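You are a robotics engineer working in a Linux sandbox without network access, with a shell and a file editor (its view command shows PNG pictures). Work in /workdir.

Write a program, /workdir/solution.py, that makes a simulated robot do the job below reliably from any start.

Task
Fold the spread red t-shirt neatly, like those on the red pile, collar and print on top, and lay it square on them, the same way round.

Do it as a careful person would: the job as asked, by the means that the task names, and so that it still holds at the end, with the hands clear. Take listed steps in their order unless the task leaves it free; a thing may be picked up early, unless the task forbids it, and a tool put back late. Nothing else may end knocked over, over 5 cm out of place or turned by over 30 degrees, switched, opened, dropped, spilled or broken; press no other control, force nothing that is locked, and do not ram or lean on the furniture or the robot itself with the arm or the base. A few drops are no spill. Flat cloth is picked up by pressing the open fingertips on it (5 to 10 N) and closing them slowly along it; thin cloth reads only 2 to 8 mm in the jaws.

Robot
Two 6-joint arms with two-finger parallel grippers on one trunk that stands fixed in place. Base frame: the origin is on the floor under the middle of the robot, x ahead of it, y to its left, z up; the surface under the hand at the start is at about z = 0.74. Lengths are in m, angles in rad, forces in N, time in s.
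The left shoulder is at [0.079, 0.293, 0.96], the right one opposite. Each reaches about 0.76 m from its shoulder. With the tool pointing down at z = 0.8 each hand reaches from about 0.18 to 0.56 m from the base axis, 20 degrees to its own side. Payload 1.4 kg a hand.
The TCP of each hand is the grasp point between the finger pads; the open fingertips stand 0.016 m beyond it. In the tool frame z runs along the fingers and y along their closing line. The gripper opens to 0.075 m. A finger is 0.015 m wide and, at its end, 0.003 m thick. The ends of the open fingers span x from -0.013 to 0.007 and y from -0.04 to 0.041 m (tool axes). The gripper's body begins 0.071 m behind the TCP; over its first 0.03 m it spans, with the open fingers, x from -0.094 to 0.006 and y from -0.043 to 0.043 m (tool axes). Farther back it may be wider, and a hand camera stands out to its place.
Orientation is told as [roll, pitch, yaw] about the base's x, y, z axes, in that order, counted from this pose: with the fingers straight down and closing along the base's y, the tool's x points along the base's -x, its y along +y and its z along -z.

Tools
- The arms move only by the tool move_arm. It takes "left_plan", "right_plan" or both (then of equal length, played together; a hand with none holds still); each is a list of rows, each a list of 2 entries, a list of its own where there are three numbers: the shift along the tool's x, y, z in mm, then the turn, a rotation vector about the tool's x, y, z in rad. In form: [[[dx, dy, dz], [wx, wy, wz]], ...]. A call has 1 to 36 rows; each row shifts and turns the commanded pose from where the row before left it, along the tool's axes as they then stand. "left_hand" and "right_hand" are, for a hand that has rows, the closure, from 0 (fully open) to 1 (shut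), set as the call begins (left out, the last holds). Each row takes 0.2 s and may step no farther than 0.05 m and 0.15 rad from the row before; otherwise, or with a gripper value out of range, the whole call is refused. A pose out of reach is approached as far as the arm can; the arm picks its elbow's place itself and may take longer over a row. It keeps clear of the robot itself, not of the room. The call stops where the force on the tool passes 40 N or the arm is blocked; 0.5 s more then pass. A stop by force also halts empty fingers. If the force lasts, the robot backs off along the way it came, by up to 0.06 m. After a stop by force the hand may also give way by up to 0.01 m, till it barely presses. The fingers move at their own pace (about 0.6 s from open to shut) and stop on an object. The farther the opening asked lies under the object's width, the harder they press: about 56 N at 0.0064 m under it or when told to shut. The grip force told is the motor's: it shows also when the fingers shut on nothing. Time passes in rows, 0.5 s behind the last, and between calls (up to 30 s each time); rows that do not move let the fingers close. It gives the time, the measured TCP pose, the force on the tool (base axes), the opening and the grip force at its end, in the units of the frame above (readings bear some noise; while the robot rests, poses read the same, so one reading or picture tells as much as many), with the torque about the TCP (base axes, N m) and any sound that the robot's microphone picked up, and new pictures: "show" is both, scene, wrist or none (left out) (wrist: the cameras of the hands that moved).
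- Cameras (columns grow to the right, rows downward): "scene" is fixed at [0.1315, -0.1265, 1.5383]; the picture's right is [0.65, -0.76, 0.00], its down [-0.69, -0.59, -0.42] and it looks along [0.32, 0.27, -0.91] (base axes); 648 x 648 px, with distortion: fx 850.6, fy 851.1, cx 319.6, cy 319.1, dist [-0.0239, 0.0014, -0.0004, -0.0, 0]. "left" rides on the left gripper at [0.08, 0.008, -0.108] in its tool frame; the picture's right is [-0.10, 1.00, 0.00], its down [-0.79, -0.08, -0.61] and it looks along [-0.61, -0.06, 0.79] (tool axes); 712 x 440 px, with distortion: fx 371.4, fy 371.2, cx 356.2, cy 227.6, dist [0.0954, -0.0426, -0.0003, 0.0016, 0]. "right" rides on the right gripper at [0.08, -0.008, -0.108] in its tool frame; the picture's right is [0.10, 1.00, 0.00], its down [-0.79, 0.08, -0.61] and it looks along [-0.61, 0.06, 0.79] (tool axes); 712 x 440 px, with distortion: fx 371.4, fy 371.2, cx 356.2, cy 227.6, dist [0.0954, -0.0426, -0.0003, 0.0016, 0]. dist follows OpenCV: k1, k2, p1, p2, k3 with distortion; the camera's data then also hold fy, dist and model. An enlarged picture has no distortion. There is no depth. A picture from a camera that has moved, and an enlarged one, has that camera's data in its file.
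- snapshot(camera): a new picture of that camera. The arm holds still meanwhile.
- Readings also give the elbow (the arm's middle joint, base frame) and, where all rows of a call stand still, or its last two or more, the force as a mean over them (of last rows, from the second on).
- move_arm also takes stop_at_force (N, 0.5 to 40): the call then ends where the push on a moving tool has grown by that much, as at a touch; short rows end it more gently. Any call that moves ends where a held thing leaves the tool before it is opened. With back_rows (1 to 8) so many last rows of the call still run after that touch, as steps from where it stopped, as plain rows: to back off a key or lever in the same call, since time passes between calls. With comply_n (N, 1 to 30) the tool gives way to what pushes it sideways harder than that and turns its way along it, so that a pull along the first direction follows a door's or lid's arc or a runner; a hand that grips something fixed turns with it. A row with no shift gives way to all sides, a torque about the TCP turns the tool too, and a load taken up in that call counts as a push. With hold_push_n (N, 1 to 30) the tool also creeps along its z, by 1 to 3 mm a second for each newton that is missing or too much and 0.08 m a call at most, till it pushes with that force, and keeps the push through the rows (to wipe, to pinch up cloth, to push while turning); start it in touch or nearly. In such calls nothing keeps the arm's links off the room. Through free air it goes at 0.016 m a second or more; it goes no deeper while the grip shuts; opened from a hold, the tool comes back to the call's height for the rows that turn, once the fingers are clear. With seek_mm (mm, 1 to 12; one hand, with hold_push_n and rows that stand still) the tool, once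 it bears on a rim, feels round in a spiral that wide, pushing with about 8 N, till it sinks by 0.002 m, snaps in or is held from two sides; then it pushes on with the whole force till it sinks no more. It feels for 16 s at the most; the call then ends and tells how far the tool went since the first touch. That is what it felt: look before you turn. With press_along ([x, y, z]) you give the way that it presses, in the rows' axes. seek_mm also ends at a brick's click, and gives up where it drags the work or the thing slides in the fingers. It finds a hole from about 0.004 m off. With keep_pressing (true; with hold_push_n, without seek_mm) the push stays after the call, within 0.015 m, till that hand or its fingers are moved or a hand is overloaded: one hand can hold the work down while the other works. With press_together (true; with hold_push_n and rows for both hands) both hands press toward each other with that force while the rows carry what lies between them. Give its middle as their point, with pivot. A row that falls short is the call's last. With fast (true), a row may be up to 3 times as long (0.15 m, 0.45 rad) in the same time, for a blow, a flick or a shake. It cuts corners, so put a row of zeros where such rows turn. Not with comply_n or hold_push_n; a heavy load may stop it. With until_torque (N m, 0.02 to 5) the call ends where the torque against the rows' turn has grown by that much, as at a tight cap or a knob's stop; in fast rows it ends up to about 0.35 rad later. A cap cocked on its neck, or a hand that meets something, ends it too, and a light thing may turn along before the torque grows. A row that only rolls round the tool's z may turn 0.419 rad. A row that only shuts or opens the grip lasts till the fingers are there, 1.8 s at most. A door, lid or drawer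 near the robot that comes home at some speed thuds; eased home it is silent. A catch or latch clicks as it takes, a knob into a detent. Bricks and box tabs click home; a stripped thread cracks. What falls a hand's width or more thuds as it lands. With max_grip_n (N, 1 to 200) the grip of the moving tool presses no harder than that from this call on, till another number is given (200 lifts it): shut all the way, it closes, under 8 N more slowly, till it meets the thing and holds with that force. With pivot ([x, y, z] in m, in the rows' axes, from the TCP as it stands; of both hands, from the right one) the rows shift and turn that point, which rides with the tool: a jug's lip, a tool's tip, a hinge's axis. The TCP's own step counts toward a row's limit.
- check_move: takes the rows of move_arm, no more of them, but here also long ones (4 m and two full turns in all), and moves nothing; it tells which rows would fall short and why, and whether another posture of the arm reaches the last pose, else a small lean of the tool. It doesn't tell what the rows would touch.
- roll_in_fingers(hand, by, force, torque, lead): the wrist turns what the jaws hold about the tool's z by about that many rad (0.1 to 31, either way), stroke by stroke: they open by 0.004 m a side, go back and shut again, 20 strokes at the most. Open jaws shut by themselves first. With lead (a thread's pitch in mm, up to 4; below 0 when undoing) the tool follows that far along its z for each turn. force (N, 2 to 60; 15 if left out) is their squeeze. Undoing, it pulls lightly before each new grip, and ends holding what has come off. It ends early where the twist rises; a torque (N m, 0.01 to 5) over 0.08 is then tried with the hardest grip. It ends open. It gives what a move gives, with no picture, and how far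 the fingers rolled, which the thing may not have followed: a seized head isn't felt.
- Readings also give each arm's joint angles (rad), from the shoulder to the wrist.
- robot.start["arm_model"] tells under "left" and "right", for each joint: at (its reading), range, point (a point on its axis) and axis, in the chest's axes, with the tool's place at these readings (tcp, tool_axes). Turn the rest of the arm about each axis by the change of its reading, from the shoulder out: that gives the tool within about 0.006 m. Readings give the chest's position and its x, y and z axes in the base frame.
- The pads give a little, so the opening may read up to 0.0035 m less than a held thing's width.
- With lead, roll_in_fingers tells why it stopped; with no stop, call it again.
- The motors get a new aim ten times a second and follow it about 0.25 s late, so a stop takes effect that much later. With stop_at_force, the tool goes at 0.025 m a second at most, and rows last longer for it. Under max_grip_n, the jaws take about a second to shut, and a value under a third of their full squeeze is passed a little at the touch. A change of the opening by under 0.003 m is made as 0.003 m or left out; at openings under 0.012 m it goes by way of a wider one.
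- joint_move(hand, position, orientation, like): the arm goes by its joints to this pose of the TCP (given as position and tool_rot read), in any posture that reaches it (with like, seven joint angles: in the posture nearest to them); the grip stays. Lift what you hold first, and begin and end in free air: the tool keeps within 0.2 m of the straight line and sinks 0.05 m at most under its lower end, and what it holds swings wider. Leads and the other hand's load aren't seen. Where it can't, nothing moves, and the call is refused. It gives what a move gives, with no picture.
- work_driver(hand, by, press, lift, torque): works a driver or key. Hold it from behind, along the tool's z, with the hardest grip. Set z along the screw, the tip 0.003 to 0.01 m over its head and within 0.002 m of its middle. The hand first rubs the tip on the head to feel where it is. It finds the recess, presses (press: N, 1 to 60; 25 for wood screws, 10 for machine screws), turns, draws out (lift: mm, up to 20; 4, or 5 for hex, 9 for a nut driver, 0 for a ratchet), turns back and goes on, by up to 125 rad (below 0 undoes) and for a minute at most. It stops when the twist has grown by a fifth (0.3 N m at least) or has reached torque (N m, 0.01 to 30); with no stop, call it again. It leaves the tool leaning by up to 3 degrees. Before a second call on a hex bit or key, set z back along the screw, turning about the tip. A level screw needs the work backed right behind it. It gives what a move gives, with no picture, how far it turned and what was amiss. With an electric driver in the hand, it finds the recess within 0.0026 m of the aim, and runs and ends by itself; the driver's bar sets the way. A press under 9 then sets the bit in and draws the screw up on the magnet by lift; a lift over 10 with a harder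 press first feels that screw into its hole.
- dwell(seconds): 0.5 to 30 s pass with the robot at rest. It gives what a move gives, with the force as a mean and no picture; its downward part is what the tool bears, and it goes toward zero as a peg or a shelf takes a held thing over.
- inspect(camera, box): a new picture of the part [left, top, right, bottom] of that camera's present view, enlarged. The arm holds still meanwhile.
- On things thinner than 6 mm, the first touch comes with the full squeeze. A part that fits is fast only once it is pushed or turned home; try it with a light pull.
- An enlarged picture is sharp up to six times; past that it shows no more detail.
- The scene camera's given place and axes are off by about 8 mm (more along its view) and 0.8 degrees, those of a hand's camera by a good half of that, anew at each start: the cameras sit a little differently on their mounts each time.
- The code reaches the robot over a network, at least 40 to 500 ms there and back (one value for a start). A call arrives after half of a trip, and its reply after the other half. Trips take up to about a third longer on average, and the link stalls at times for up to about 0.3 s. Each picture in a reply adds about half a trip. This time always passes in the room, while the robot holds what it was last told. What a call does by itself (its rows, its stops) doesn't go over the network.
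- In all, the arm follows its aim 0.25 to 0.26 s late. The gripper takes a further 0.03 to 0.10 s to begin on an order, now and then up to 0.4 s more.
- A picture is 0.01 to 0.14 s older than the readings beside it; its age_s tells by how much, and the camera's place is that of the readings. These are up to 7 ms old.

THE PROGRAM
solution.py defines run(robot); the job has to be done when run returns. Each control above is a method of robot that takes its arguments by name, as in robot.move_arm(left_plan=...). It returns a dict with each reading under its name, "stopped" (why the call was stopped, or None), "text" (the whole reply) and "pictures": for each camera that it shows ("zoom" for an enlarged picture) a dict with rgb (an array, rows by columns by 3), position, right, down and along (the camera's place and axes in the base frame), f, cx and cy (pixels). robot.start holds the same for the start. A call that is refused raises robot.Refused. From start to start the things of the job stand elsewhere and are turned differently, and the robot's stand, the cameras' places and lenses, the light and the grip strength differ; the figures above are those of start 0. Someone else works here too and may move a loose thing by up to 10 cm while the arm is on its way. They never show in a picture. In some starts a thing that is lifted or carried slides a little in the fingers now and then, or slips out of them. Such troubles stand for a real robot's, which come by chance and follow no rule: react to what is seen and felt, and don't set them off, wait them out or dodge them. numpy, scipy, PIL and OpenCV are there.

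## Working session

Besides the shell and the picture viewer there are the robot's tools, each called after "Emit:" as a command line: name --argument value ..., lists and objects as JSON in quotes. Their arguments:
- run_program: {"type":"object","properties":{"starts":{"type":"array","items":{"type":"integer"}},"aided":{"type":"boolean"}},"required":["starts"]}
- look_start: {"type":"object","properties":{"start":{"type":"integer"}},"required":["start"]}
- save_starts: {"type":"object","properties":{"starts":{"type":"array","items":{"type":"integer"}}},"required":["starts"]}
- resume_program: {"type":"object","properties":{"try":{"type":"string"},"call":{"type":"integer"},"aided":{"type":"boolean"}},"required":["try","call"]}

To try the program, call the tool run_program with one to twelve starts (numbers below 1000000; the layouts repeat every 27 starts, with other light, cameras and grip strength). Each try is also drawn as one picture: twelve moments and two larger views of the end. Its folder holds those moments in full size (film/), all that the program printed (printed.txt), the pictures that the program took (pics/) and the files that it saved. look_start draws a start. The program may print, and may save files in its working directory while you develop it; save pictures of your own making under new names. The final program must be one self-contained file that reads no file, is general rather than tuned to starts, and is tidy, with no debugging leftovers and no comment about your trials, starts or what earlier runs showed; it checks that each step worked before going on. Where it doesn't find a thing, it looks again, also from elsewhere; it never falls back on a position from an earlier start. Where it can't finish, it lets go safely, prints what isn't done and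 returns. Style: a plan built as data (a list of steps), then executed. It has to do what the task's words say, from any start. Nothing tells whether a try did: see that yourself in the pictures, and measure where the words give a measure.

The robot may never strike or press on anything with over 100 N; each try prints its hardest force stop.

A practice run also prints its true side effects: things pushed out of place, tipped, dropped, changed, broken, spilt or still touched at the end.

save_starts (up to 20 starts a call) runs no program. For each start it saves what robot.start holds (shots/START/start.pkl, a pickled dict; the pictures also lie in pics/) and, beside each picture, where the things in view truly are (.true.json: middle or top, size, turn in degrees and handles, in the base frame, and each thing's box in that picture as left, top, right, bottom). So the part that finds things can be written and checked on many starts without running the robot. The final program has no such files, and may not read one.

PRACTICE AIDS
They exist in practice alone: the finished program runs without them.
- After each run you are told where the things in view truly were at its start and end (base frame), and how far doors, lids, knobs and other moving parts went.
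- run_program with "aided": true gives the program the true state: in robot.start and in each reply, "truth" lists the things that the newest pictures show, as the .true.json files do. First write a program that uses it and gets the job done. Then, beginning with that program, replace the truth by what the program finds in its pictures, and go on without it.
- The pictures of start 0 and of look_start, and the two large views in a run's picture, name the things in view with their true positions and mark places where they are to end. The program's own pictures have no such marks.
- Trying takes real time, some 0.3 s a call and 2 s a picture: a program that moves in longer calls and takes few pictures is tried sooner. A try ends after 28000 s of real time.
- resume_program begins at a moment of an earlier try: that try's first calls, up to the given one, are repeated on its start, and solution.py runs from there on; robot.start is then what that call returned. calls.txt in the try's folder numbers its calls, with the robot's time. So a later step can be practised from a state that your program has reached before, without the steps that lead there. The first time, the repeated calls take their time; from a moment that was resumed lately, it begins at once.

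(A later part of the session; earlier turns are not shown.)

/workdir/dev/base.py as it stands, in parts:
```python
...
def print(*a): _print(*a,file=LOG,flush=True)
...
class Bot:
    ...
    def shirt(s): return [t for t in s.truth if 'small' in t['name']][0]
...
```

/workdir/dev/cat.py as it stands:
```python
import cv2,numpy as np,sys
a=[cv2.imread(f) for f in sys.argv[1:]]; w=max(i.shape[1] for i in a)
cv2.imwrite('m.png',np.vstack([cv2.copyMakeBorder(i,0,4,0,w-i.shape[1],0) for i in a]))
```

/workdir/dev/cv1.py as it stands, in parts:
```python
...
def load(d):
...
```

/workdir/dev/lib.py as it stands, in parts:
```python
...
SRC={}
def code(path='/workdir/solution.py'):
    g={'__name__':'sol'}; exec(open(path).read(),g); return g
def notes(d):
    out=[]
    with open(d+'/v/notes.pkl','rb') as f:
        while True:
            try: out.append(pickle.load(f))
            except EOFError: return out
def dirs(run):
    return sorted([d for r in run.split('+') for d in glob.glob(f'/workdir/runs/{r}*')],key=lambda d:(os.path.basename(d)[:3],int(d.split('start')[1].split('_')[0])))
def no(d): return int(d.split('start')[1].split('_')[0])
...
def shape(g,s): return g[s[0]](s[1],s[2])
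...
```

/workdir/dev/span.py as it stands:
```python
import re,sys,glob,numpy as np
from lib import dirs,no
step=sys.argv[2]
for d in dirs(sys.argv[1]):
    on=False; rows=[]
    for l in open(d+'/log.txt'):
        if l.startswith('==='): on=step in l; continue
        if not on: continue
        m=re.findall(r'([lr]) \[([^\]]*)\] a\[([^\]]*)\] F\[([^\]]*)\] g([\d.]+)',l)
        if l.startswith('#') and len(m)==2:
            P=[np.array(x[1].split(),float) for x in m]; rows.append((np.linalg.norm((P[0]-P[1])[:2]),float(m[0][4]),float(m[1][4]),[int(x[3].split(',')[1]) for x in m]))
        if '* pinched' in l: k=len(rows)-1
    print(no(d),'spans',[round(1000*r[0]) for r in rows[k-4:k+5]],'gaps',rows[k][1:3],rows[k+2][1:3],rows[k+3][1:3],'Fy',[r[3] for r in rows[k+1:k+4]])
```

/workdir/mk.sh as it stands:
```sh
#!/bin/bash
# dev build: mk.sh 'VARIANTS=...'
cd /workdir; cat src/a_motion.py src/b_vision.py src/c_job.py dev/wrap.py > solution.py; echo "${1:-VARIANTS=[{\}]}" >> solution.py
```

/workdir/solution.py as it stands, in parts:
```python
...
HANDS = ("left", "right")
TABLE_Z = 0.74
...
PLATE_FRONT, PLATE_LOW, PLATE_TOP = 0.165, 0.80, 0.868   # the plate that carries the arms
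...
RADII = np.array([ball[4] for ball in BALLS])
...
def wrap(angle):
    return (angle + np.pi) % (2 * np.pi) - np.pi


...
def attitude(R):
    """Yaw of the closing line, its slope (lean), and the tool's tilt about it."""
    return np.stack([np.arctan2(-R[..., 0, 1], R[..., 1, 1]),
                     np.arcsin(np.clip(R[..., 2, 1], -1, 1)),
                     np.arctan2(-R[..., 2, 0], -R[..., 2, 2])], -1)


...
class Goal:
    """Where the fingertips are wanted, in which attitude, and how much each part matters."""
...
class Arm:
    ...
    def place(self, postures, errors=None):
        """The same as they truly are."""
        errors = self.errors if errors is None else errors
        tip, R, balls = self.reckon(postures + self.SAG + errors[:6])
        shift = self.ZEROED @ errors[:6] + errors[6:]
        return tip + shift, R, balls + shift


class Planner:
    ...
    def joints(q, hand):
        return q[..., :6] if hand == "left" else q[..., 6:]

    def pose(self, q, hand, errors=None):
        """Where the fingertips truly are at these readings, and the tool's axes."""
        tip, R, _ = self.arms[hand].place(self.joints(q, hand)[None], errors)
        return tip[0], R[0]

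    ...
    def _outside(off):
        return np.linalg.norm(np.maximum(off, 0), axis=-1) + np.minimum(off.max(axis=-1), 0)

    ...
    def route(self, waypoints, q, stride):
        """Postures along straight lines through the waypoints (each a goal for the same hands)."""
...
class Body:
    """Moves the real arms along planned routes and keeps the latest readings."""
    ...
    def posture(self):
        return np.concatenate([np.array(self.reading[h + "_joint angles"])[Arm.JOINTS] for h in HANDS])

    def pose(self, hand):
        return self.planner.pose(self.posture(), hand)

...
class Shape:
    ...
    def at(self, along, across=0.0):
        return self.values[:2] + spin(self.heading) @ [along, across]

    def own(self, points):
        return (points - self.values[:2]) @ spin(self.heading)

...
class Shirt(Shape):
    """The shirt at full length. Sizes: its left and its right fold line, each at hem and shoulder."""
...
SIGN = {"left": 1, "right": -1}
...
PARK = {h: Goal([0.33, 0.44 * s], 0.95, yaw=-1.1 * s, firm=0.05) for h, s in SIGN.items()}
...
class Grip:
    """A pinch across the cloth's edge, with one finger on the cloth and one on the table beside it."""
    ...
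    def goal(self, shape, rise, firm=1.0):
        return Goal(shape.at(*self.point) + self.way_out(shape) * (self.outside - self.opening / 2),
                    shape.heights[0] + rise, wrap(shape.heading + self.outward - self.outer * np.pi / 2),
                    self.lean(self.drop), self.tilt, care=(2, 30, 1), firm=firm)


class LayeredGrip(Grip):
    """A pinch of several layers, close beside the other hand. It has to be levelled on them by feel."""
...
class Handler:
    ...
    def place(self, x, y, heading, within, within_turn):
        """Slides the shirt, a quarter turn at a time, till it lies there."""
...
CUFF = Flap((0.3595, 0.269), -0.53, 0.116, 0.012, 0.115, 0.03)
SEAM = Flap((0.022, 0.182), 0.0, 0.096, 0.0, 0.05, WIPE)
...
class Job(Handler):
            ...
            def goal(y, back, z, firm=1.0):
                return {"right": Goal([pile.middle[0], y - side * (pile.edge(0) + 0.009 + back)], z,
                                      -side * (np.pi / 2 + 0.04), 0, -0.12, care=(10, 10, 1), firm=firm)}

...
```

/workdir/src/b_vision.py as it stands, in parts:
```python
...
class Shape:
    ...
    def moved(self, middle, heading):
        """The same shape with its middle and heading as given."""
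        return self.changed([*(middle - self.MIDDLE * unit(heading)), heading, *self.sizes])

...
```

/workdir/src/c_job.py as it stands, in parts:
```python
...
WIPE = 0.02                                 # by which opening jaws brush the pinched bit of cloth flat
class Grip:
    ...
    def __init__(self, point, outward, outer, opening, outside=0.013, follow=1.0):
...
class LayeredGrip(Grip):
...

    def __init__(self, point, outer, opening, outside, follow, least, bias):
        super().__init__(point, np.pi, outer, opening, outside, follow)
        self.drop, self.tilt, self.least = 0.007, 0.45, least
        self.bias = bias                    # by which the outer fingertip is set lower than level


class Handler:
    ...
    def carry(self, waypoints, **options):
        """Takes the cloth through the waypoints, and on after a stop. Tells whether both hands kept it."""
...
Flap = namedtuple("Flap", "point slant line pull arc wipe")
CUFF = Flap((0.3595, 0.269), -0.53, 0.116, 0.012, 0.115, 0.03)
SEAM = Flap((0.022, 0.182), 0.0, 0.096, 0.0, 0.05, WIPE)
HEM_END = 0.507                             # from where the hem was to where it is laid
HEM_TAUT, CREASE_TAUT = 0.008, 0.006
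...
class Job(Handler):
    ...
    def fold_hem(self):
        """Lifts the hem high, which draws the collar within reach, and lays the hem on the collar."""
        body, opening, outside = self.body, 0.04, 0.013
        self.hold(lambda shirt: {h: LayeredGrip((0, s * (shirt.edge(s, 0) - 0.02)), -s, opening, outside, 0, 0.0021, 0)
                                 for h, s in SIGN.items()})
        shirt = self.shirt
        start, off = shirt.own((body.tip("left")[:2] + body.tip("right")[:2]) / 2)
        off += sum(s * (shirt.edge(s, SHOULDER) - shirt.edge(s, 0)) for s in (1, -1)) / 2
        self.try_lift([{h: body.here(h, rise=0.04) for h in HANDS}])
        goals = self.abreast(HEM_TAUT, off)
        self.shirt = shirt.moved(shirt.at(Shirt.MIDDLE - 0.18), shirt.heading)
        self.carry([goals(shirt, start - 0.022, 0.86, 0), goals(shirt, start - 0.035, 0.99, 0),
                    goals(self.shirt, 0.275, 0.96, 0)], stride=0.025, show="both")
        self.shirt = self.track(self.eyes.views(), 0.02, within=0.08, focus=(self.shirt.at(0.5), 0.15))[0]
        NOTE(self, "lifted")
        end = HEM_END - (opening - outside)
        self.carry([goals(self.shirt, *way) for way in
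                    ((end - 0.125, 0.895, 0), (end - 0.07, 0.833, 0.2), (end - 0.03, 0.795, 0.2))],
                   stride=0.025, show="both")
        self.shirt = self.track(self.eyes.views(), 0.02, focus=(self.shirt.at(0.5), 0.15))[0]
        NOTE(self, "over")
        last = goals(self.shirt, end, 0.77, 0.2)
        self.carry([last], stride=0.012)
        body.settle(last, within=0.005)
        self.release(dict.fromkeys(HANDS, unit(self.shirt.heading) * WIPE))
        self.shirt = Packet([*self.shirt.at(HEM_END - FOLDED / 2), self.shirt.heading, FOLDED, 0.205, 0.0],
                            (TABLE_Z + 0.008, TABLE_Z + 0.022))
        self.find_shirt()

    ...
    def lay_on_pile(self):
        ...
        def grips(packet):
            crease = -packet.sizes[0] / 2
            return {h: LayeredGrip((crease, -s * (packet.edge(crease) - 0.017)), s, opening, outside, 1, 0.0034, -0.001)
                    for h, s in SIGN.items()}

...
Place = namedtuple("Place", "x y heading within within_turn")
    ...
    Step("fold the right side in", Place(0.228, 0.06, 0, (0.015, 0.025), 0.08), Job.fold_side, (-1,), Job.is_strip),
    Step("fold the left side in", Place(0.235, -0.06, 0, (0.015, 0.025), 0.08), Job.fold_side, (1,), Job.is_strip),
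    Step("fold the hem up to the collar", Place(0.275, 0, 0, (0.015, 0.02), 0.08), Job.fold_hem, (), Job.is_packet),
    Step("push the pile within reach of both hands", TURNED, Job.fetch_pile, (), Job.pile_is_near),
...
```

View /workdir/dev/m.png

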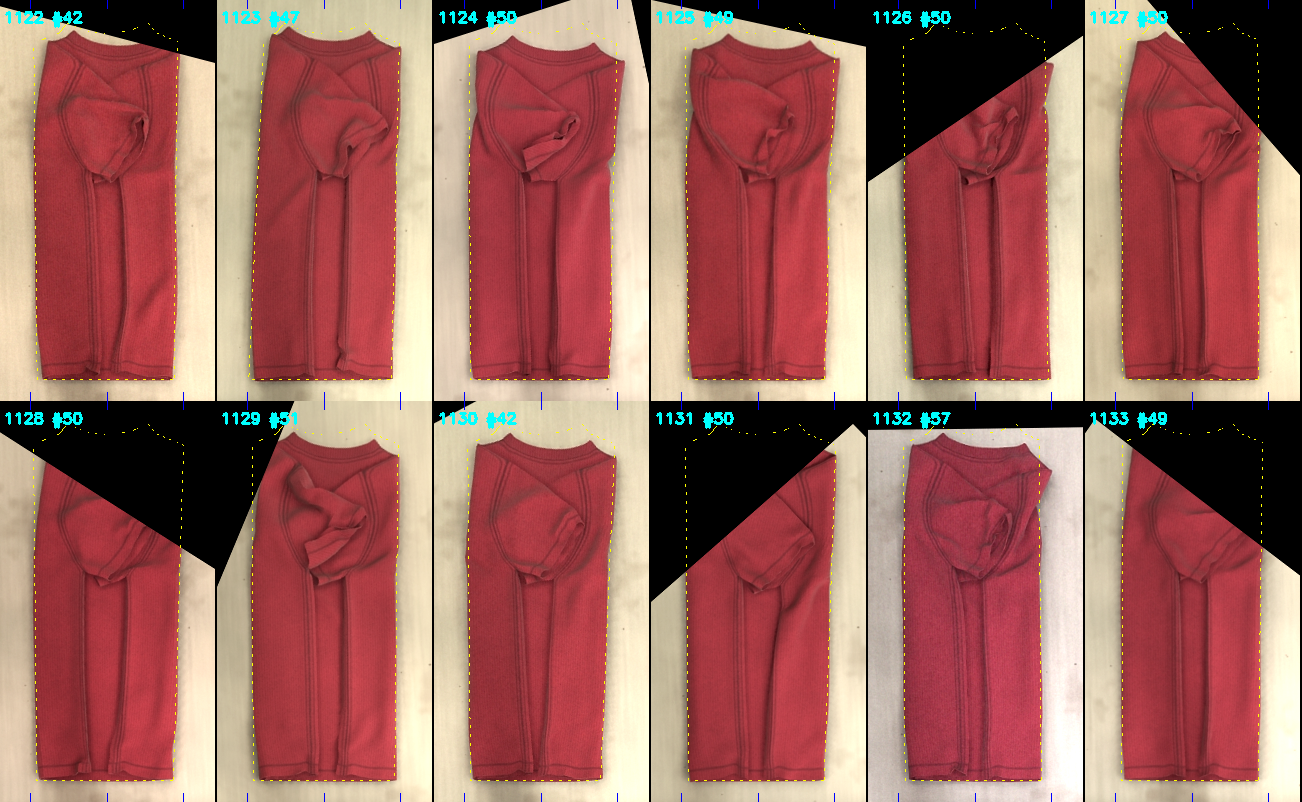

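```bash
cd /workdir/dev && cat > feas.py <<'EOF'
from lib import *
import pickle
G=code('/workdir/solution.py'); globals().update({k:v for k,v in G.items() if k not in('__name__',)})
np.set_printoptions(precision=2,suppress=True,linewidth=200)
class R: start=pickle.load(open('/workdir/shots/0/start.pkl','rb'))
b=Body(R); PL=b.planner; qp=PL.route([PARK],b.posture(),0.045)[-1]
def rep(q,goals):
    o=[]
    for h,go in goals.items():
        tip,Rm=PL.pose(q,h); a=wrap(attitude(Rm)-go.angles); o.append(f"{h[0]} e{1000*np.linalg.norm(tip-go.tip):.0f} da{a} el{PL.joints(q,h)[2]:.2f}")
    return ' '.join(o)
if sys.argv[1]=='hem':
  for drop in (0.007,0.0045):
    for x in (0.275,0.25,0.24,0.23,0.22):
      for y in (-0.06,):
        sh=Shirt([x,y,0,.1,.1,.1,.1],(0.742,0.747)); gr={h:LayeredGrip((0,s*0.08),-s,0.04,0.013,0,0.002,0) for h,s in SIGN.items()}
        for g_ in gr.values(): g_.drop=drop
        way=[{h:g_.goal(sh,r,f) for h,g_ in gr.items()} for r,f in((.09,.1),(.05,.5),(.024,1),(0.002,1))]
        q=PL.route(way,qp,0.045)[-1]
        B=np.array([PL.arms[h].place(PL.joints(q,h)[None])[2][0] for h in HANDS])[:,2:]
        off=np.stack([B[...,0]-PLATE_FRONT,np.maximum(B[...,2]-PLATE_TOP,PLATE_LOW-B[...,2])],-1)
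        print(drop,x,y,rep(q,way[-1]),'plate',round(1000*(PL._outside(off)-RADII[2:]).min()))
  for y in (0,-0.03,-0.06):
    for x in (0.58,0.56,0.54):
        go={h:Goal([x,y+s*0.08],0.77,-s*np.pi/2,s*0.2,0.47,care=(2,1,2)) for h,s in SIGN.items()}
        g0={h:Goal([0.37,y+s*0.08],0.96,-s*np.pi/2,0,0.47,care=(2,1,2)) for h,s in SIGN.items()}
        print('end',x,y,rep(PL.route([g0,go],qp,0.045)[-1],go))
else:
  side=1
  for x in (0.235,0.25):
    for y in (-0.08,-0.06,-0.03,0.0,0.03):
        sh=Shirt([x,y,0,1,1,.1,.1],(0.742,0.747)); flaps=dict(zip(HANDS[::side],(CUFF,SEAM)))
        gr={h:Grip(np.multiply(f.point,[1,side]),side*(np.pi/2-f.slant),side,0.036) for h,f in flaps.items()}
        way=[{h:g_.goal(sh,r,f) for h,g_ in gr.items()} for r,f in((.09,.1),(.05,.5),(.024,1),(0.002,1))]
        q=PL.route(way,qp,0.045)[-1]; s1=rep(q,way[-1])
        begin={h:sh.own(PL.pose(q,h)[0][:2]) for h in HANDS}; end={h:np.array([begin[h][0]-f.pull,2*f.line-begin[h][1]+0.013]) for h,f in flaps.items()}
        def goals(angle):
            share=(1-np.cos(angle))/2
            return {h:Goal(sh.at(*(begin[h]+share*(end[h]-begin[h]))),TABLE_Z+0.012+share*0.012+f.arc*np.sin(angle),-side*f.slant*np.cos(angle),care=(1,1,.5)) for h,f in flaps.items()}
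        arc=[goals(a) for a in np.linspace(0,np.pi,11)]
        q=PL.route(arc[1:],q,0.03)[-1]
        print(x,y,s1,'|| end',rep(q,arc[-1]))
EOF
OMP_NUM_THREADS=1 python3 feas.py hem; OMP_NUM_THREADS=1 python3 feas.py side; grep -A1 -h "=== fold the hem" ../runs/032*/log.txt >/dev/null; for d in ../runs/032*; do awk '/=== fold the left/{f=1} /=== slide  collar/{f=0} f&&/\* look/{print $0}' $d/log.txt; done
```

```text
0.007 0.275 -0.06 l e0 da[-0.  0. -0.] el2.35 r e0 da[ 0.  0. -0.] el2.67 plate 44
0.007 0.25 -0.06 l e0 da[-0.  0. -0.] el2.42 r e0 da[ 0. -0. -0.] el2.76 plate 19
0.007 0.24 -0.06 l e0 da[ 0.13 -0.   -0.08] el2.36 r e0 da[-0.13  0.   -0.08] el2.75 plate 15
0.007 0.23 -0.06 l e2 da[ 0.18 -0.03 -0.09] el2.35 r e2 da[-0.16  0.04 -0.05] el2.77 plate 11
0.007 0.22 -0.06 l e1 da[-0.83 -0.01  0.27] el2.29 r e2 da[0.63 0.03 0.28] el2.56 plate 9
0.0045 0.275 -0.06 l e0 da[-0.  0. -0.] el2.30 r e0 da[ 0.  0. -0.] el2.61 plate 51
0.0045 0.25 -0.06 l e0 da[-0.  0. -0.] el2.38 r e0 da[ 0. -0. -0.] el2.71 plate 26
0.0045 0.24 -0.06 l e0 da[-0.  0. -0.] el2.40 r e0 da[ 0.  0. -0.] el2.74 plate 16
0.0045 0.23 -0.06 l e1 da[ 0.14 -0.01 -0.09] el2.34 r e1 da[-0.14  0.01 -0.08] el2.73 plate 14
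0.0045 0.22 -0.06 l e1 da[-0.69 -0.01  0.27] el2.32 r e1 da[0.65 0.01 0.27] el2.52 plate 12
end 0.58 0 l e0 da[0.   0.01 0.  ] el1.08 r e0 da[-0.   -0.01  0.  ] el1.08
end 0.56 0 l e0 da[0. 0. 0.] el1.24 r e0 da[-0. -0.  0.] el1.24
end 0.54 0 l e0 da[0. 0. 0.] el1.38 r e0 da[-0. -0.  0.] el1.38
end 0.58 -0.03 l e0 da[0.   0.01 0.  ] el1.00 r e0 da[-0.   -0.01  0.  ] el1.16
end 0.56 -0.03 l e0 da[0.   0.01 0.  ] el1.16 r e0 da[-0. -0.  0.] el1.31
end 0.54 -0.03 l e0 da[0. 0. 0.] el1.30 r e0 da[-0. -0.  0.] el1.44
end 0.58 -0.06 l e0 da[0.   0.05 0.01] el0.99 r e0 da[-0.   -0.01  0.  ] el1.20
end 0.56 -0.06 l e0 da[0. 0. 0.] el1.06 r e0 da[-0. -0.  0.] el1.35
end 0.54 -0.06 l e0 da[0. 0. 0.] el1.21 r e0 da[-0. -0.  0.] el1.48
0.235 -0.08 l e0 da[-0.01 -0.    0.34] el0.93 r e0 da[-0.02  0.   -0.21] el0.97 || end l e0 da[-0.08 -0.19  0.79] el0.92 r e0 da[-0.07  0.11 -0.12] el2.00
0.235 -0.06 l e0 da[-0.01 -0.    0.32] el0.94 r e0 da[-0.09  0.   -0.2 ] el0.85 || end l e0 da[-0.06 -0.16  0.74] el0.94 r e0 da[-0.07  0.13 -0.13] el1.96
0.235 -0.03 l e0 da[-0.  -0.   0.3] el0.94 r e0 da[-0.26  0.   -0.18] el0.70 || end l e0 da[-0.03 -0.11  0.67] el0.95 r e0 da[-0.07  0.1  -0.12] el1.82
0.235 0.0 l e0 da[-0.   -0.    0.29] el0.95 r e0 da[-0.49  0.01 -0.14] el0.62 || end l e0 da[-0.02 -0.09  0.62] el0.97 r e0 da[-0.05  0.12 -0.13] el1.72
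0.235 0.03 l e0 da[-0.03 -0.    0.39] el1.18 r e0 da[1.12 0.01 0.35] el1.01 || end l e0 da[-0.01 -0.08  0.56] el0.98 r e0 da[-0.06  0.12 -0.12] el1.58
0.25 -0.08 l e0 da[-0.02 -0.    0.41] el0.92 r e0 da[-0.    0.   -0.11] el1.00 || end l e0 da[-0.09 -0.19  0.85] el0.91 r e0 da[-0.07  0.13 -0.06] el2.02
0.25 -0.06 l e0 da[-0.01 -0.    0.39] el0.92 r e0 da[-0.07  0.   -0.11] el0.85 || end l e0 da[-0.07 -0.16  0.8 ] el0.94 r e0 da[-0.07  0.17 -0.06] el1.98
0.25 -0.03 l e0 da[-0.02 -0.    0.38] el0.96 r e0 da[-0.25  0.   -0.09] el0.67 || end l e0 da[-0.06 -0.16  0.72] el0.92 r e0 da[-0.05  0.08 -0.05] el1.80
0.25 0.0 l e0 da[-0.09 -0.    0.61] el1.41 r e0 da[0.89 0.   0.19] el0.76 || end l e0 da[-0.03 -0.08  0.67] el0.97 r e0 da[-0.04  0.13 -0.06] el1.72
0.25 0.03 l e0 da[-0.03 -0.    0.38] el1.03 r e0 da[0.98 0.   0.35] el0.93 || end l e0 da[-0.02 -0.07  0.61] el0.97 r e0 da[-0.04  0.13 -0.06] el1.59
  * look 0.0 shirt [ 0.235 -0.049  0.039  0.105  0.098  0.096  0.095]
  * look 0.0 shirt [ 0.233 -0.051  0.012  0.1    0.092  0.096  0.102]
  * look 0.0 shirt [ 0.234 -0.045  0.012  0.102  0.098  0.094  0.102]
  * look 0.0 shirt [ 0.232 -0.048  0.023  0.102  0.099  0.093  0.106]
  * look 0.0 shirt [ 0.235 -0.042 -0.004  0.1    0.1    0.097  0.1  ]
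  * look 0.0 shirt [ 0.235 -0.045  0.013  0.101  0.099  0.089  0.096]
  * look 0.0 shirt [ 0.232 -0.054  0.058  0.104  0.1    0.093  0.106]
  * look 0.0 shirt [ 0.239 -0.042 -0.001  0.104  0.096  0.095  0.102]
  * look 0.0 shirt [ 0.235 -0.052  0.042  0.102  0.1    0.084  0.101]
  * look 0.0 shirt [ 0.235 -0.047  0.025  0.1    0.101  0.096  0.103]
  * look 0.0 shirt [ 0.235 -0.055  0.015  0.103  0.099  0.089  0.094]
  * look 0.0 shirt [ 0.233 -0.042  0.002  0.103  0.094  0.089  0.102]
```

```bash
cd /workdir/dev && cat > fc.py <<'EOF'
from lib import *
np.set_printoptions(precision=0,suppress=True,linewidth=200,floatmode='fixed')
R=[]
for d in dirs(sys.argv[1]):
    g=code(d+'/solution.py'); cur=None; S={}
    for nt in notes(d):
        if nt['what'].startswith('==='): cur=nt['what']
        elif nt['what'] in('look','survey'): S[cur]=nt
    row=[]
    for k in ('=== find the shirt and the pile','=== fold the right side in','=== fold the left side in'):
        nt=S[k]; t=nt['truth']['small red t-shirt']; s=shape(g,nt['shapes'][0])
        c=np.array([s.own(np.array(p[:2])) for p in t['own_corners']+[t['neck']]])*1000
        row.append(c)
    R.append(row); print(no(d),row[2].ravel())
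R=np.array(R); print('order: hemR hemL sleeveL sleeveR neck')
for k in range(3): print(R[:,k].mean(0).ravel(),R[:,k].std(0).ravel())
EOF
python3 fc.py 032;  python3 fc.py 030 | tail -3
```

```text
1122 [ 15.094  -6.984  13.397  26.109 363.955 -42.763 365.820  55.240 482.796   1.587]
1123 [ 14.940 -24.798   9.489  20.271 357.367 -73.974 366.706  35.920 483.332   4.497]
1124 [  8.266 -19.052   9.785  23.933 371.010 -42.436 379.145  51.472 478.449  -6.732]
1125 [ 11.263 -14.890   9.223  26.168 375.836 -37.419 374.847  48.628 479.626  -4.836]
1126 [ 10.626 -24.319  13.481  14.692 386.715 -47.930 367.368  45.999 483.556  -4.572]
1127 [ 10.524 -16.758   9.031  22.264 365.975 -61.377 373.273  38.537 478.667  -8.835]
1128 [ 15.899 -13.305  13.207  26.916 370.275 -51.743 375.256  52.142 480.088  -5.981]
1129 [ 12.095 -16.273  11.051  26.726 388.120 -40.891 355.022  55.076 480.069   9.203]
1130 [ 12.087  -4.383  11.126  20.679 378.317 -54.627 369.604  48.824 480.514  -3.825]
1131 [  7.554 -14.666  10.537  25.273 357.218 -73.281 355.121  44.806 478.002  -2.229]
1132 [  2.544 -16.752   8.105  21.170 370.134 -47.187 372.553  48.787 476.832  -0.759]
1133 [  9.119  -9.508   5.185  24.500 365.025 -59.190 368.241  53.804 477.165  13.595]
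order: hemR hemL sleeveL sleeveR neck
[   1.729 -183.257    1.495  181.426  388.058  273.881  388.366 -275.094  485.349   -0.538] [1.785 3.353 2.298 3.269 2.650 4.056 1.546 4.182 1.906 4.218]
[ 12.326 -17.399   3.679 181.408 388.455 273.970 369.724  51.364 481.678  -1.773] [3.466 9.932 2.805 6.643 3.011 4.588 8.101 5.340 3.598 4.440]
[ 10.834 -15.141  10.301  23.225 370.829 -52.735 368.580  48.270 479.925  -0.741] [ 3.573  5.895  2.312  3.444  9.593 11.649  7.141  5.887  2.202  6.515]
[   1.149 -184.634    0.697  180.065  387.273  272.571  387.729 -276.307  484.642   -1.740] [4.888 3.492 5.871 3.268 6.372 4.753 5.122 4.800 5.306 5.351]
[ 10.510 -16.994   1.714 181.281 385.865 273.191 370.750  51.470 478.786  -2.534] [6.229 7.396 5.602 3.438 7.127 5.105 7.000 7.584 5.208 6.207]
[ 10.853 -17.845  10.245  24.526 368.688 -45.727 371.872  48.900 479.550  -3.301] [ 5.787  8.725  6.161  5.535 10.559  7.003  7.719  6.887  5.105  5.261]
```

```bash
cd /workdir && python3 - <<'EOF'
p='src/c_job.py'; s=open(p).read()
s=s.replace('''    def __init__(self, point, outer, opening, outside, follow, least, bias):
        super().__init__(point, np.pi, outer, opening, outside, follow)
        self.drop, self.tilt, self.least = 0.007, 0.45, least
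''','''    def __init__(self, point, outer, opening, outside, follow, drop, least, bias):
        super().__init__(point, np.pi, outer, opening, outside, follow)
        self.drop, self.tilt, self.least = drop, 0.45, least
''')
s=s.replace("-s, opening, outside, 0, 0.0021, 0)","-s, opening, outside, 0, 0.0045, HEM_LEAST, 0)")
s=s.replace("s, opening, outside, 1, 0.0034, -0.001)","s, opening, outside, 1, 0.007, 0.0034, -0.001)")
s=s.replace('''        self.shirt = shirt.moved(shirt.at(Shirt.MIDDLE - 0.18), shirt.heading)
        self.carry([goals(shirt, start - 0.022, 0.86, 0), goals(shirt, start - 0.035, 0.99, 0),
''','''        self.shirt = shirt.moved(shirt.at(Shirt.MIDDLE + DRAWN_TO - shirt.values[0]), shirt.heading)
        self.carry([goals(shirt, start - 0.01, 0.86, 0), goals(self.shirt, 0.163, 0.99, 0),
''')
s=s.replace('''HEM_END = 0.507 ''','''DRAWN_TO = 0.088                            # the x that the hem's place is drawn to as the hem is lifted
HEM_LEAST = 0.0019
HEM_END = 0.507 ''')
s=s.replace("SEAM = Flap((0.022, 0.182), 0.0, 0.096, 0.0, 0.05, WIPE)","SEAM = Flap((0.022, 0.182), 0.0, 0.099, 0.009, 0.05, WIPE)")
s=s.replace("Place(0.235, -0.06, 0, (0.015, 0.025), 0.08)","Place(0.243, -0.06, 0, (0.012, 0.025), 0.08)")
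s=s.replace("Place(0.275, 0, 0, (0.015, 0.02), 0.08)","Place(0.26, -0.035, 0, (0.028, 0.04), 0.11)")
open(p,'w').write(s)
EOF
cat > dev/v033.py <<'EOF'
VARIANTS={1134+i:dict(HEM_TAUT=(0.011,0.014,0.017)[i%3],CUFF=CUFF._replace(pull=(0.012,0.005)[i//6]),CREASE_TAUT=(0.006,0.010)[i%2]) for i in range(12)}
EOF
./mk.sh "$(cat dev/v033.py)"; OMP_NUM_THREADS=1 python3 dev/mock2.py 0 5 2>&1 | grep -E "Not|Could|Error|start|cpu|File|MOCK|miss|===" | uniq;  OMP_NUM_THREADS=1 python3 dev/mock2.py 0 2>&1 | awk '/=== fold the hem/{f=1} /=== slide h hands/{f=0} f' | cut -c1-200 | head -40
```

```text
== start 0
=== find the shirt and the pile
=== slide side in
=== fold the right side in
=== slide side in
=== fold the left side in
=== slide  collar
=== fold the hem up to the collar
=== slide h hands
=== push the pile within reach of both hands
=== lay the shirt on the pile
=== push the pile back
=== take the hands away
cpu 7.8 sim 243
== start 5
=== find the shirt and the pile
=== slide side in
=== fold the right side in
=== slide side in
=== fold the left side in
=== slide  collar
=== fold the hem up to the collar
=== slide h hands
=== push the pile within reach of both hands
=== lay the shirt on the pile
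=== push the pile back
=== take the hands away
cpu 8.2 sim 251
=== fold the hem up to the collar
#38 [87.8] n=13 show=both left_hand=0.47 right_hand=0.47 l [0.25  0.023 0.761] a[-1.57  0.11  0.44] F[0, 0, 0] g0.04 0.1 | r [ 0.245 -0.142  0.761] a[ 1.57 -0.1   0.44] F[0, 0, 0] g0.04 0.0
  * approached 0.0 shirt [ 0.243 -0.06   0.     0.1    0.1    0.1    0.1  ]
  * hover {'left': array([0., 0.]), 'right': array([ 0., -0.])} shirt [ 0.243 -0.06   0.     0.1    0.1    0.1    0.1  ]
#39 [88.6] n=1  l [0.25  0.021 0.754] a[-1.57  0.11  0.44] F[0, 0, 0] g0.04 0.1 | r [ 0.249 -0.141  0.754] a[ 1.57 -0.11  0.45] F[0, 0, 0] g0.04 0.0
#40 [91.2] n=10 hold_push_n=6 press_along=[0.4307130089161078, -0.0011631222025643199, 0.9024881999766947] l [0.25  0.021 0.754] a[-1.57  0.11  0.44] F[0, 0, 0] g0.04 0.1 | r [ 0.249 -0.141  0.754] a[
#41 [92.8] n=5 hold_push_n=6 press_along=[0.4307130089161078, -0.0011631222025643199, 0.9024881999766947] l [0.25  0.021 0.754] a[-1.57 -0.07  0.45] F[0, 0, 0] g0.04 0.1 | r [ 0.249 -0.141  0.754] a[1
#42 [94.2] n=4 hold_push_n=6 press_along=[0.4318091422584951, -6.031298343197496e-05, 0.9019649998887577] l [0.25  0.021 0.754] a[-1.57  0.02  0.45] F[0, 0, 0] g0.04 0.1 | r [ 0.249 -0.141  0.754] a[ 
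  * level {'left': array([0.653, 1.818, 1.819]), 'right': array([0.681, 1.828, 1.828])} shirt [ 0.243 -0.06   0.     0.1    0.1    0.1    0.1  ]
#43 [95.6] n=4 show=both hold_push_n=6 press_along=[0.43105084626459095, 0.0003541048536028232, 0.902327569424947] left_hand=1.0 right_hand=1.0 l [0.25  0.021 0.754] a[-1.57  0.02  0.45] F[0, 0, 0] g0
  * pinched {'left': array([0.007, 0.081]), 'right': array([ 0.006, -0.081])} {'left': array([0.027, 0.081]), 'right': array([ 0.026, -0.081])} shirt [ 0.243 -0.06   0.     0.1    0.1    0.1    0.1  ]
#44 [96.4] n=1  l [0.254 0.016 0.802] a[-1.57  0.03  0.47] F[0, 0, 0] g0.004 0.1 | r [ 0.254 -0.138  0.801] a[ 1.57 -0.04  0.46] F[0, 0, 0] g0.004 0.0
#45 [99.8] n=14 show=both l [0.365 0.025 0.956] a[-1.57 -0.01  0.47] F[0, 0, 0] g0.004 0.1 | r [ 0.364 -0.145  0.958] a[1.57 0.   0.46] F[0, 0, 0] g0.004 0.0
  * lifted shirt [ 0.088 -0.06   0.     0.1    0.1    0.1    0.1  ]
#46 [102.6] n=11 show=both l [0.538 0.026 0.793] a[-1.57  0.2   0.47] F[0, 0, 0] g0.004 0.1 | r [ 0.538 -0.147  0.793] a[ 1.57 -0.2   0.46] F[0, 0, 0] g0.004 0.0
  * over shirt [ 0.088 -0.06   0.     0.1    0.1    0.1    0.1  ]
#47 [104.0] n=4  l [0.568 0.025 0.769] a[-1.57  0.2   0.47] F[0, 0, 0] g0.004 0.1 | r [ 0.568 -0.145  0.769] a[ 1.57 -0.2   0.46] F[0, 0, 0] g0.004 0.0
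#48 [105.4] n=4 left_hand=0.6 right_hand=0.6 l [0.59  0.025 0.773] a[-1.56  0.27  0.5 ] F[0, 0, 0] g0.03 0.1 | r [ 0.588 -0.146  0.773] a[ 1.57 -0.2   0.46] F[0, 0, 0] g0.03 0.0
#49 [106.6] n=3  l [0.597 0.025 0.874] a[-1.54  0.37  0.54] F[0, 0, 0] g0.03 0.1 | r [ 0.595 -0.145  0.873] a[ 1.55 -0.26  0.47] F[0, 0, 0] g0.03 0.0
#50 [109.6] n=12 show=both l [0.329 0.441 0.954] a[-1.1   0.01 -0.01] F[0, 0, 0] g0.03 0.1 | r [ 0.327 -0.44   0.95 ] a[ 1.1   0.   -0.01] F[0, 0, 0] g0.03 0.0
  * found 1.0 shirt [ 0.472 -0.06   0.     0.245  0.205  0.   ]
  * look 0.0 shirt [ 0.472 -0.06   0.     0.245  0.205  0.   ]
```

Emit:
run_program --starts '[1134,1135,1136,1137,1138,1139,1140,1141,1142,1143,1144,1145]' --aided false

```text
start 1134: the program ran to its end; ended at 296 s after 121 calls; force stops 0; side effects: none; picture: runs/033_start1134/film.png
truly, at the start (base frame, m): small red t-shirt middle [0.491, 0.054, 0.742], its own corners (two of the hem, then the upper outer ends) [[0.21, -0.093, 0.742], [0.257, 0.268, 0.743], [0.653, 0.309, 0.743], [0.581, -0.235, 0.743]], the middle of its top edge [0.713, 0.024, 0.742], 100% lying open; folded red t-shirt middle [0.332, -0.411, 0.771], turned -89.0 degrees; folded red t-shirt middle [0.329, -0.408, 0.75], turned -91.0 degrees
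truly, at the end (base frame, m): small red t-shirt middle [0.326, -0.414, 0.795], its own corners (two of the hem, then the upper outer ends) [[0.45, -0.384, 0.787], [0.441, -0.457, 0.786], [0.376, -0.376, 0.791], [0.338, -0.454, 0.811]], the middle of its top edge [0.443, -0.408, 0.789], 25% lying open; folded red t-shirt middle [0.348, -0.413, 0.771], turned -90.0 degrees; folded red t-shirt middle [0.343, -0.414, 0.75], turned -92.0 degrees

start 1135: the program ran to its end; ended at 277 s after 113 calls; force stops 0; side effects: none; picture: runs/033_start1135/film.png
truly, at the start (base frame, m): small red t-shirt middle [0.467, 0.059, 0.742], its own corners (two of the hem, then the upper outer ends) [[0.246, -0.17, 0.742], [0.177, 0.189, 0.743], [0.54, 0.352, 0.743], [0.643, -0.187, 0.743]], the middle of its top edge [0.687, 0.101, 0.742], 100% lying open; folded red t-shirt middle [0.332, -0.411, 0.771], turned -89.0 degrees; folded red t-shirt middle [0.329, -0.408, 0.75], turned -91.0 degrees
truly, at the end (base frame, m): small red t-shirt middle [0.344, -0.406, 0.795], its own corners (two of the hem, then the upper outer ends) [[0.467, -0.333, 0.792], [0.451, -0.47, 0.786], [0.397, -0.372, 0.787], [0.375, -0.443, 0.802]], the middle of its top edge [0.463, -0.414, 0.784], 27% lying open; folded red t-shirt middle [0.354, -0.406, 0.771], turned -90.0 degrees; folded red t-shirt middle [0.35, -0.407, 0.75], turned -92.0 degrees

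start 1136: the program ran to its end; ended at 277 s after 109 calls; force stops 0; side effects: none; picture: runs/033_start1136/film.png
truly, at the start (base frame, m): small red t-shirt middle [0.49, 0.011, 0.742], its own corners (two of the hem, then the upper outer ends) [[0.242, -0.186, 0.742], [0.22, 0.178, 0.743], [0.6, 0.293, 0.743], [0.633, -0.255, 0.743]], the middle of its top edge [0.714, 0.025, 0.742], 100% lying open; folded red t-shirt middle [0.332, -0.461, 0.771], turned -89.0 degrees; folded red t-shirt middle [0.329, -0.458, 0.75], turned -91.0 degrees
truly, at the end (base frame, m): small red t-shirt middle [0.341, -0.464, 0.793], its own corners (two of the hem, then the upper outer ends) [[0.468, -0.427, 0.789], [0.457, -0.534, 0.786], [0.382, -0.44, 0.791], [0.381, -0.501, 0.801]], the middle of its top edge [0.457, -0.468, 0.789], 27% lying open; folded red t-shirt middle [0.358, -0.457, 0.771], turned -91.0 degrees

start 1137: the program ran to its end; ended at 292 s after 110 calls; force stops 0; side effects: none; picture: runs/033_start1137/film.png
truly, at the start (base frame, m): small red t-shirt middle [0.467, 0.096, 0.742], its own corners (two of the hem, then the upper outer ends) [[0.216, -0.098, 0.742], [0.199, 0.267, 0.743], [0.581, 0.376, 0.743], [0.606, -0.172, 0.743]], the middle of its top edge [0.691, 0.106, 0.742], 100% lying open; folded red t-shirt middle [0.382, -0.411, 0.771], turned -89.0 degrees; folded red t-shirt middle [0.379, -0.408, 0.75], turned -91.0 degrees
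truly, at the end (base frame, m): small red t-shirt middle [0.371, -0.402, 0.794], its own corners (two of the hem, then the upper outer ends) [[0.486, -0.352, 0.786], [0.485, -0.44, 0.785], [0.395, -0.355, 0.79], [0.404, -0.459, 0.798]], the middle of its top edge [0.493, -0.417, 0.788], 26% lying open; folded red t-shirt middle [0.387, -0.408, 0.771], turned -90.0 degrees; folded red t-shirt middle [0.383, -0.408, 0.75], turned -92.0 degrees

start 1138: the program ran to its end; ended at 265 s after 109 calls; force stops 0; side effects: none; picture: runs/033_start1138/film.png
truly, at the start (base frame, m): small red t-shirt middle [0.486, 0.088, 0.742], its own corners (two of the hem, then the upper outer ends) [[0.179, 0.008, 0.742], [0.307, 0.349, 0.743], [0.702, 0.3, 0.743], [0.509, -0.214, 0.743]], the middle of its top edge [0.696, 0.009, 0.742], 100% lying open; folded red t-shirt middle [0.332, -0.411, 0.771], turned -89.0 degrees; folded red t-shirt middle [0.329, -0.408, 0.75], turned -91.0 degrees
truly, at the end (base frame, m): small red t-shirt middle [0.329, -0.405, 0.793], its own corners (two of the hem, then the upper outer ends) [[0.445, -0.332, 0.787], [0.453, -0.453, 0.794], [0.376, -0.36, 0.79], [0.365, -0.459, 0.797]], the middle of its top edge [0.449, -0.414, 0.791], 27% lying open; folded red t-shirt middle [0.341, -0.414, 0.771], turned -90.0 degrees

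start 1139: the program ran to its end; ended at 294 s after 116 calls; force stops 0; side effects: none; picture: runs/033_start1139/film.png
truly, at the start (base frame, m): small red t-shirt middle [0.456, -0.009, 0.742], its own corners (two of the hem, then the upper outer ends) [[0.228, -0.23, 0.742], [0.171, 0.13, 0.743], [0.538, 0.282, 0.743], [0.624, -0.26, 0.743]], the middle of its top edge [0.677, 0.027, 0.742], 100% lying open; folded red t-shirt middle [0.332, -0.511, 0.771], turned -89.0 degrees; folded red t-shirt middle [0.329, -0.508, 0.75], turned -91.0 degrees
truly, at the end (base frame, m): small red t-shirt middle [0.339, -0.502, 0.794], its own corners (two of the hem, then the upper outer ends) [[0.462, -0.443, 0.787], [0.452, -0.546, 0.787], [0.357, -0.446, 0.796], [0.352, -0.56, 0.802]], the middle of its top edge [0.462, -0.507, 0.783], 27% lying open; folded red t-shirt middle [0.353, -0.509, 0.75], turned -92.0 degrees

start 1140: the program ran to its end; ended at 294 s after 111 calls; force stops 0; side effects: none; picture: runs/033_start1140/film.png
truly, at the start (base frame, m): small red t-shirt middle [0.481, 0.003, 0.742], its own corners (two of the hem, then the upper outer ends) [[0.243, -0.207, 0.742], [0.203, 0.155, 0.743], [0.577, 0.29, 0.743], [0.638, -0.256, 0.743]], the middle of its top edge [0.704, 0.028, 0.742], 100% lying open; folded red t-shirt middle [0.332, -0.461, 0.771], turned -89.0 degrees; folded red t-shirt middle [0.329, -0.458, 0.75], turned -91.0 degrees
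truly, at the end (base frame, m): small red t-shirt middle [0.348, -0.464, 0.795], its own corners (two of the hem, then the upper outer ends) [[0.483, -0.399, 0.788], [0.443, -0.513, 0.783], [0.401, -0.428, 0.791], [0.397, -0.509, 0.814]], the middle of its top edge [0.465, -0.464, 0.787], 27% lying open; folded red t-shirt middle [0.351, -0.462, 0.771], turned -90.0 degrees; folded red t-shirt middle [0.347, -0.463, 0.75], turned -92.0 degrees

start 1141: the program ran to its end; ended at 265 s after 111 calls; force stops 0; side effects: none; picture: runs/033_start1141/film.png
truly, at the start (base frame, m): small red t-shirt middle [0.454, -0.003, 0.742], its own corners (two of the hem, then the upper outer ends) [[0.221, -0.218, 0.742], [0.172, 0.143, 0.743], [0.544, 0.286, 0.743], [0.616, -0.258, 0.743]], the middle of its top edge [0.676, 0.027, 0.742], 100% lying open; folded red t-shirt middle [0.332, -0.461, 0.771], turned -89.0 degrees; folded red t-shirt middle [0.329, -0.458, 0.75], turned -91.0 degrees
truly, at the end (base frame, m): small red t-shirt middle [0.341, -0.46, 0.795], its own corners (two of the hem, then the upper outer ends) [[0.454, -0.387, 0.789], [0.443, -0.544, 0.786], [0.401, -0.422, 0.798], [0.379, -0.513, 0.804]], the middle of its top edge [0.461, -0.454, 0.783], 27% lying open; folded red t-shirt middle [0.357, -0.461, 0.771], turned -91.0 degrees

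start 1142: the program ran to its end; ended at 312 s after 110 calls; force stops 0; side effects: none; picture: runs/033_start1142/film.png
truly, at the start (base frame, m): small red t-shirt middle [0.51, 0.151, 0.742], its own corners (two of the hem, then the upper outer ends) [[0.228, 0.006, 0.742], [0.278, 0.367, 0.743], [0.673, 0.405, 0.743], [0.598, -0.139, 0.743]], the middle of its top edge [0.732, 0.12, 0.742], 100% lying open; folded red t-shirt middle [0.382, -0.361, 0.771], turned -89.0 degrees; folded red t-shirt middle [0.379, -0.358, 0.75], turned -91.0 degrees
truly, at the end (base frame, m): small red t-shirt middle [0.381, -0.368, 0.794], its own corners (two of the hem, then the upper outer ends) [[0.509, -0.329, 0.787], [0.489, -0.412, 0.789], [0.426, -0.338, 0.79], [0.415, -0.427, 0.799]], the middle of its top edge [0.497, -0.377, 0.791], 25% lying open; folded red t-shirt middle [0.395, -0.366, 0.771], turned -91.0 degrees; folded red t-shirt middle [0.391, -0.367, 0.75], turned -93.0 degrees

start 1143: the program ran to its end; ended at 268 s after 113 calls; force stops 0; side effects: none; picture: runs/033_start1143/film.png
truly, at the start (base frame, m): small red t-shirt middle [0.516, 0.024, 0.742], its own corners (two of the hem, then the upper outer ends) [[0.252, -0.152, 0.742], [0.261, 0.212, 0.743], [0.65, 0.295, 0.743], [0.636, -0.254, 0.743]], the middle of its top edge [0.74, 0.018, 0.742], 100% lying open; folded red t-shirt middle [0.382, -0.411, 0.771], turned -89.0 degrees; folded red t-shirt middle [0.379, -0.408, 0.75], turned -91.0 degrees
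truly, at the end (base frame, m): small red t-shirt middle [0.387, -0.41, 0.794], its own corners (two of the hem, then the upper outer ends) [[0.509, -0.358, 0.79], [0.497, -0.452, 0.786], [0.417, -0.36, 0.795], [0.421, -0.467, 0.8]], the middle of its top edge [0.507, -0.422, 0.791], 26% lying open; folded red t-shirt middle [0.398, -0.405, 0.771], turned -90.0 degrees; folded red t-shirt middle [0.394, -0.406, 0.75], turned -92.0 degrees

start 1144: the program ran to its end; ended at 293 s after 112 calls; force stops 0; side effects: none; picture: runs/033_start1144/film.png
truly, at the start (base frame, m): small red t-shirt middle [0.477, 0.038, 0.742], its own corners (two of the hem, then the upper outer ends) [[0.24, -0.173, 0.742], [0.198, 0.19, 0.743], [0.572, 0.325, 0.743], [0.634, -0.221, 0.743]], the middle of its top edge [0.699, 0.063, 0.742], 100% lying open; folded red t-shirt middle [0.332, -0.461, 0.771], turned -89.0 degrees; folded red t-shirt middle [0.329, -0.458, 0.75], turned -91.0 degrees
truly, at the end (base frame, m): small red t-shirt middle [0.345, -0.458, 0.796], its own corners (two of the hem, then the upper outer ends) [[0.47, -0.42, 0.788], [0.45, -0.52, 0.783], [0.375, -0.421, 0.795], [0.379, -0.487, 0.801]], the middle of its top edge [0.46, -0.469, 0.786], 26% lying open; folded red t-shirt middle [0.356, -0.459, 0.771], turned -91.0 degrees; folded red t-shirt middle [0.351, -0.461, 0.75], turned -93.0 degrees

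start 1145: the program ran to its end; ended at 288 s after 118 calls; force stops 0; side effects: none; picture: runs/033_start1145/film.png
truly, at the start (base frame, m): small red t-shirt middle [0.451, 0.067, 0.742], its own corners (two of the hem, then the upper outer ends) [[0.168, -0.077, 0.742], [0.22, 0.284, 0.743], [0.615, 0.32, 0.743], [0.538, -0.223, 0.743]], the middle of its top edge [0.673, 0.035, 0.742], 100% lying open; folded red t-shirt middle [0.332, -0.411, 0.771], turned -89.0 degrees; folded red t-shirt middle [0.329, -0.408, 0.75], turned -91.0 degrees
truly, at the end (base frame, m): small red t-shirt middle [0.329, -0.393, 0.792], its own corners (two of the hem, then the upper outer ends) [[0.449, -0.346, 0.787], [0.451, -0.477, 0.792], [0.358, -0.328, 0.796], [0.36, -0.442, 0.792]], the middle of its top edge [0.45, -0.371, 0.788], 28% lying open; folded red t-shirt middle [0.345, -0.406, 0.771], turned -89.0 degrees
```

```bash
cd /workdir/dev; grep -E "Could|Not done" ../runs/033*/printed.txt; grep -H setback ../runs/033*/log.txt; grep -c "\* pinched" ../runs/033*/log.txt | sed 's/.*start//;s/.log.txt//' | tr '\n' ' '; echo; grep -c "\* spots" ../runs/033*/log.txt | sed 's/.*start//;s/.log.txt//' | tr '\n' ' '; echo; BARE=1 python3 stage.py 033 'lay the shirt' laid last 4 0.001 -0.17,0.17,-0.165,0.165; cp m.png m1.png; BARE=1 python3 stage.py 033 'fold the hem' look last 6 0.0015 -0.16,0.17,-0.16,0.16; cp m.png m2.png;  BARE=1 python3 stage.py 033 'fold the left' look last 6 0.0015 -0.03,0.53,-0.16,0.16; cp m.png m3.png; python3 cat.py m3.png m2.png; python3 span.py 033 'fold the hem'; python3 span.py 033 'lay the'
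```

```text
1134:5 1135:4 1136:4 1137:4 1138:4 1139:4 1140:4 1141:4 1142:4 1143:4 1144:4 1145:4 
1134:4 1135:4 1136:4 1137:4 1138:4 1139:4 1140:4 1141:4 1142:4 1143:4 1144:4 1145:4 
1134 spans [153, 154, 146, 142, 135, 130, 154, 152, 151] gaps (0.0038, 0.0034) (0.0038, 0.0034) (0.0038, 0.0034) Fy [[0, 0], [3, -1], [2, 0]]
1135 spans [158, 158, 151, 144, 139, 136, 162, 160, 165] gaps (0.004, 0.0027) (0.0036, 0.0027) (0.0036, 0.0027) Fy [[1, 0], [2, 0], [2, 0]]
1136 spans [161, 161, 157, 151, 145, 143, 169, 173, 173] gaps (0.0045, 0.0028) (0.0045, 0.0028) (0.0045, 0.0028) Fy [[-1, -1], [1, 0], [2, 0]]
1137 spans [158, 158, 155, 153, 146, 146, 164, 168, 167] gaps (0.0024, 0.0032) (0.0024, 0.0032) (0.0024, 0.0028) Fy [[0, 0], [3, 1], [4, 0]]
1138 spans [165, 165, 159, 153, 147, 146, 169, 173, 173] gaps (0.0042, 0.0027) (0.0042, 0.0027) (0.0042, 0.0027) Fy [[0, 1], [2, -1], [1, 0]]
1139 spans [164, 164, 157, 150, 144, 139, 170, 178, 175] gaps (0.0047, 0.0034) (0.0047, 0.0034) (0.0043, 0.0034) Fy [[-2, 0], [0, -1], [2, -1]]
1140 spans [152, 152, 144, 142, 137, 142, 155, 157, 156] gaps (0.0027, 0.0041) (0.0027, 0.0037) (0.0027, 0.0037) Fy [[1, 1], [-1, 1], [2, 1]]
1141 spans [159, 159, 152, 146, 140, 138, 163, 163, 165] gaps (0.0023, 0.0031) (0.0023, 0.0031) (0.0023, 0.0031) Fy [[0, 1], [1, 0], [0, 0]]
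1142 spans [148, 148, 141, 135, 130, 128, 157, 157, 160] gaps (0.0032, 0.0032) (0.0032, 0.0032) (0.0032, 0.0032) Fy [[0, -1], [2, 0], [4, 0]]
1143 spans [167, 167, 162, 157, 154, 151, 170, 173, 173] gaps (0.0042, 0.0029) (0.0039, 0.0029) (0.0042, 0.0029) Fy [[1, 1], [0, -1], [2, 0]]
1144 spans [150, 150, 144, 140, 132, 133, 152, 156, 157] gaps (0.0044, 0.003) (0.0044, 0.003) (0.0044, 0.003) Fy [[0, 1], [3, 1], [3, 0]]
1145 spans [158, 158, 147, 142, 133, 131, 161, 165, 164] gaps (0.0031, 0.0034) (0.0031, 0.0034) (0.0031, 0.0034) Fy [[0, -1], [1, -2], [1, -2]]
1134 spans [150, 149, 145, 145, 140, 139, 151, 147, 150] gaps (0.0069, 0.005) (0.0067, 0.0049) (0.0069, 0.005) Fy [[0, 1], [-3, 0], [-3, -1]]
1135 spans [149, 148, 145, 143, 138, 142, 148, 151, 154] gaps (0.0065, 0.0051) (0.0063, 0.0049) (0.0063, 0.0049) Fy [[-1, -1], [-4, -1], [-2, -1]]
1136 spans [159, 159, 154, 153, 147, 147, 156, 153, 155] gaps (0.0065, 0.0051) (0.0062, 0.005) (0.0062, 0.005) Fy [[0, 2], [-3, 0], [-1, -1]]
1137 spans [158, 157, 154, 153, 145, 146, 160, 157, 158] gaps (0.0056, 0.0053) (0.0046, 0.0053) (0.0046, 0.0053) Fy [[0, 4], [-3, 0], [-3, 1]]
1138 spans [146, 145, 141, 141, 135, 135, 141, 141, 143] gaps (0.0061, 0.0049) (0.0061, 0.0049) (0.0061, 0.0049) Fy [[1, -2], [-2, 0], [-3, -1]]
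1139 spans [154, 153, 149, 149, 143, 141, 150, 150, 151] gaps (0.0062, 0.0062) (0.0059, 0.0062) (0.0059, 0.0062) Fy [[0, 2], [-3, 0], [-5, 0]]
1140 spans [147, 145, 141, 140, 136, 139, 146, 145, 146] gaps (0.0044, 0.0051) (0.0041, 0.0051) (0.0041, 0.0051) Fy [[0, 2], [-3, 2], [-2, -2]]
1141 spans [141, 140, 137, 136, 129, 130, 142, 144, 146] gaps (0.0059, 0.0051) (0.0055, 0.0051) (0.0055, 0.0051) Fy [[0, 5], [-4, 0], [-3, 0]]
1142 spans [154, 154, 148, 148, 142, 143, 151, 151, 153] gaps (0.006, 0.0053) (0.0058, 0.0053) (0.0058, 0.0053) Fy [[-1, 4], [-4, -1], [-3, 0]]
1143 spans [146, 146, 142, 140, 133, 135, 148, 146, 150] gaps (0.007, 0.006) (0.0068, 0.0052) (0.0068, 0.0052) Fy [[0, 1], [-3, 0], [-6, 0]]
1144 spans [152, 152, 147, 145, 140, 143, 152, 150, 151] gaps (0.0061, 0.0046) (0.0057, 0.0044) (0.0059, 0.0044) Fy [[0, -3], [-3, -1], [-3, 0]]
1145 spans [157, 157, 153, 153, 144, 147, 157, 156, 158] gaps (0.0078, 0.0054) (0.0075, 0.0054) (0.0075, 0.0054) Fy [[0, 2], [-3, 0], [-1, 0]]
```

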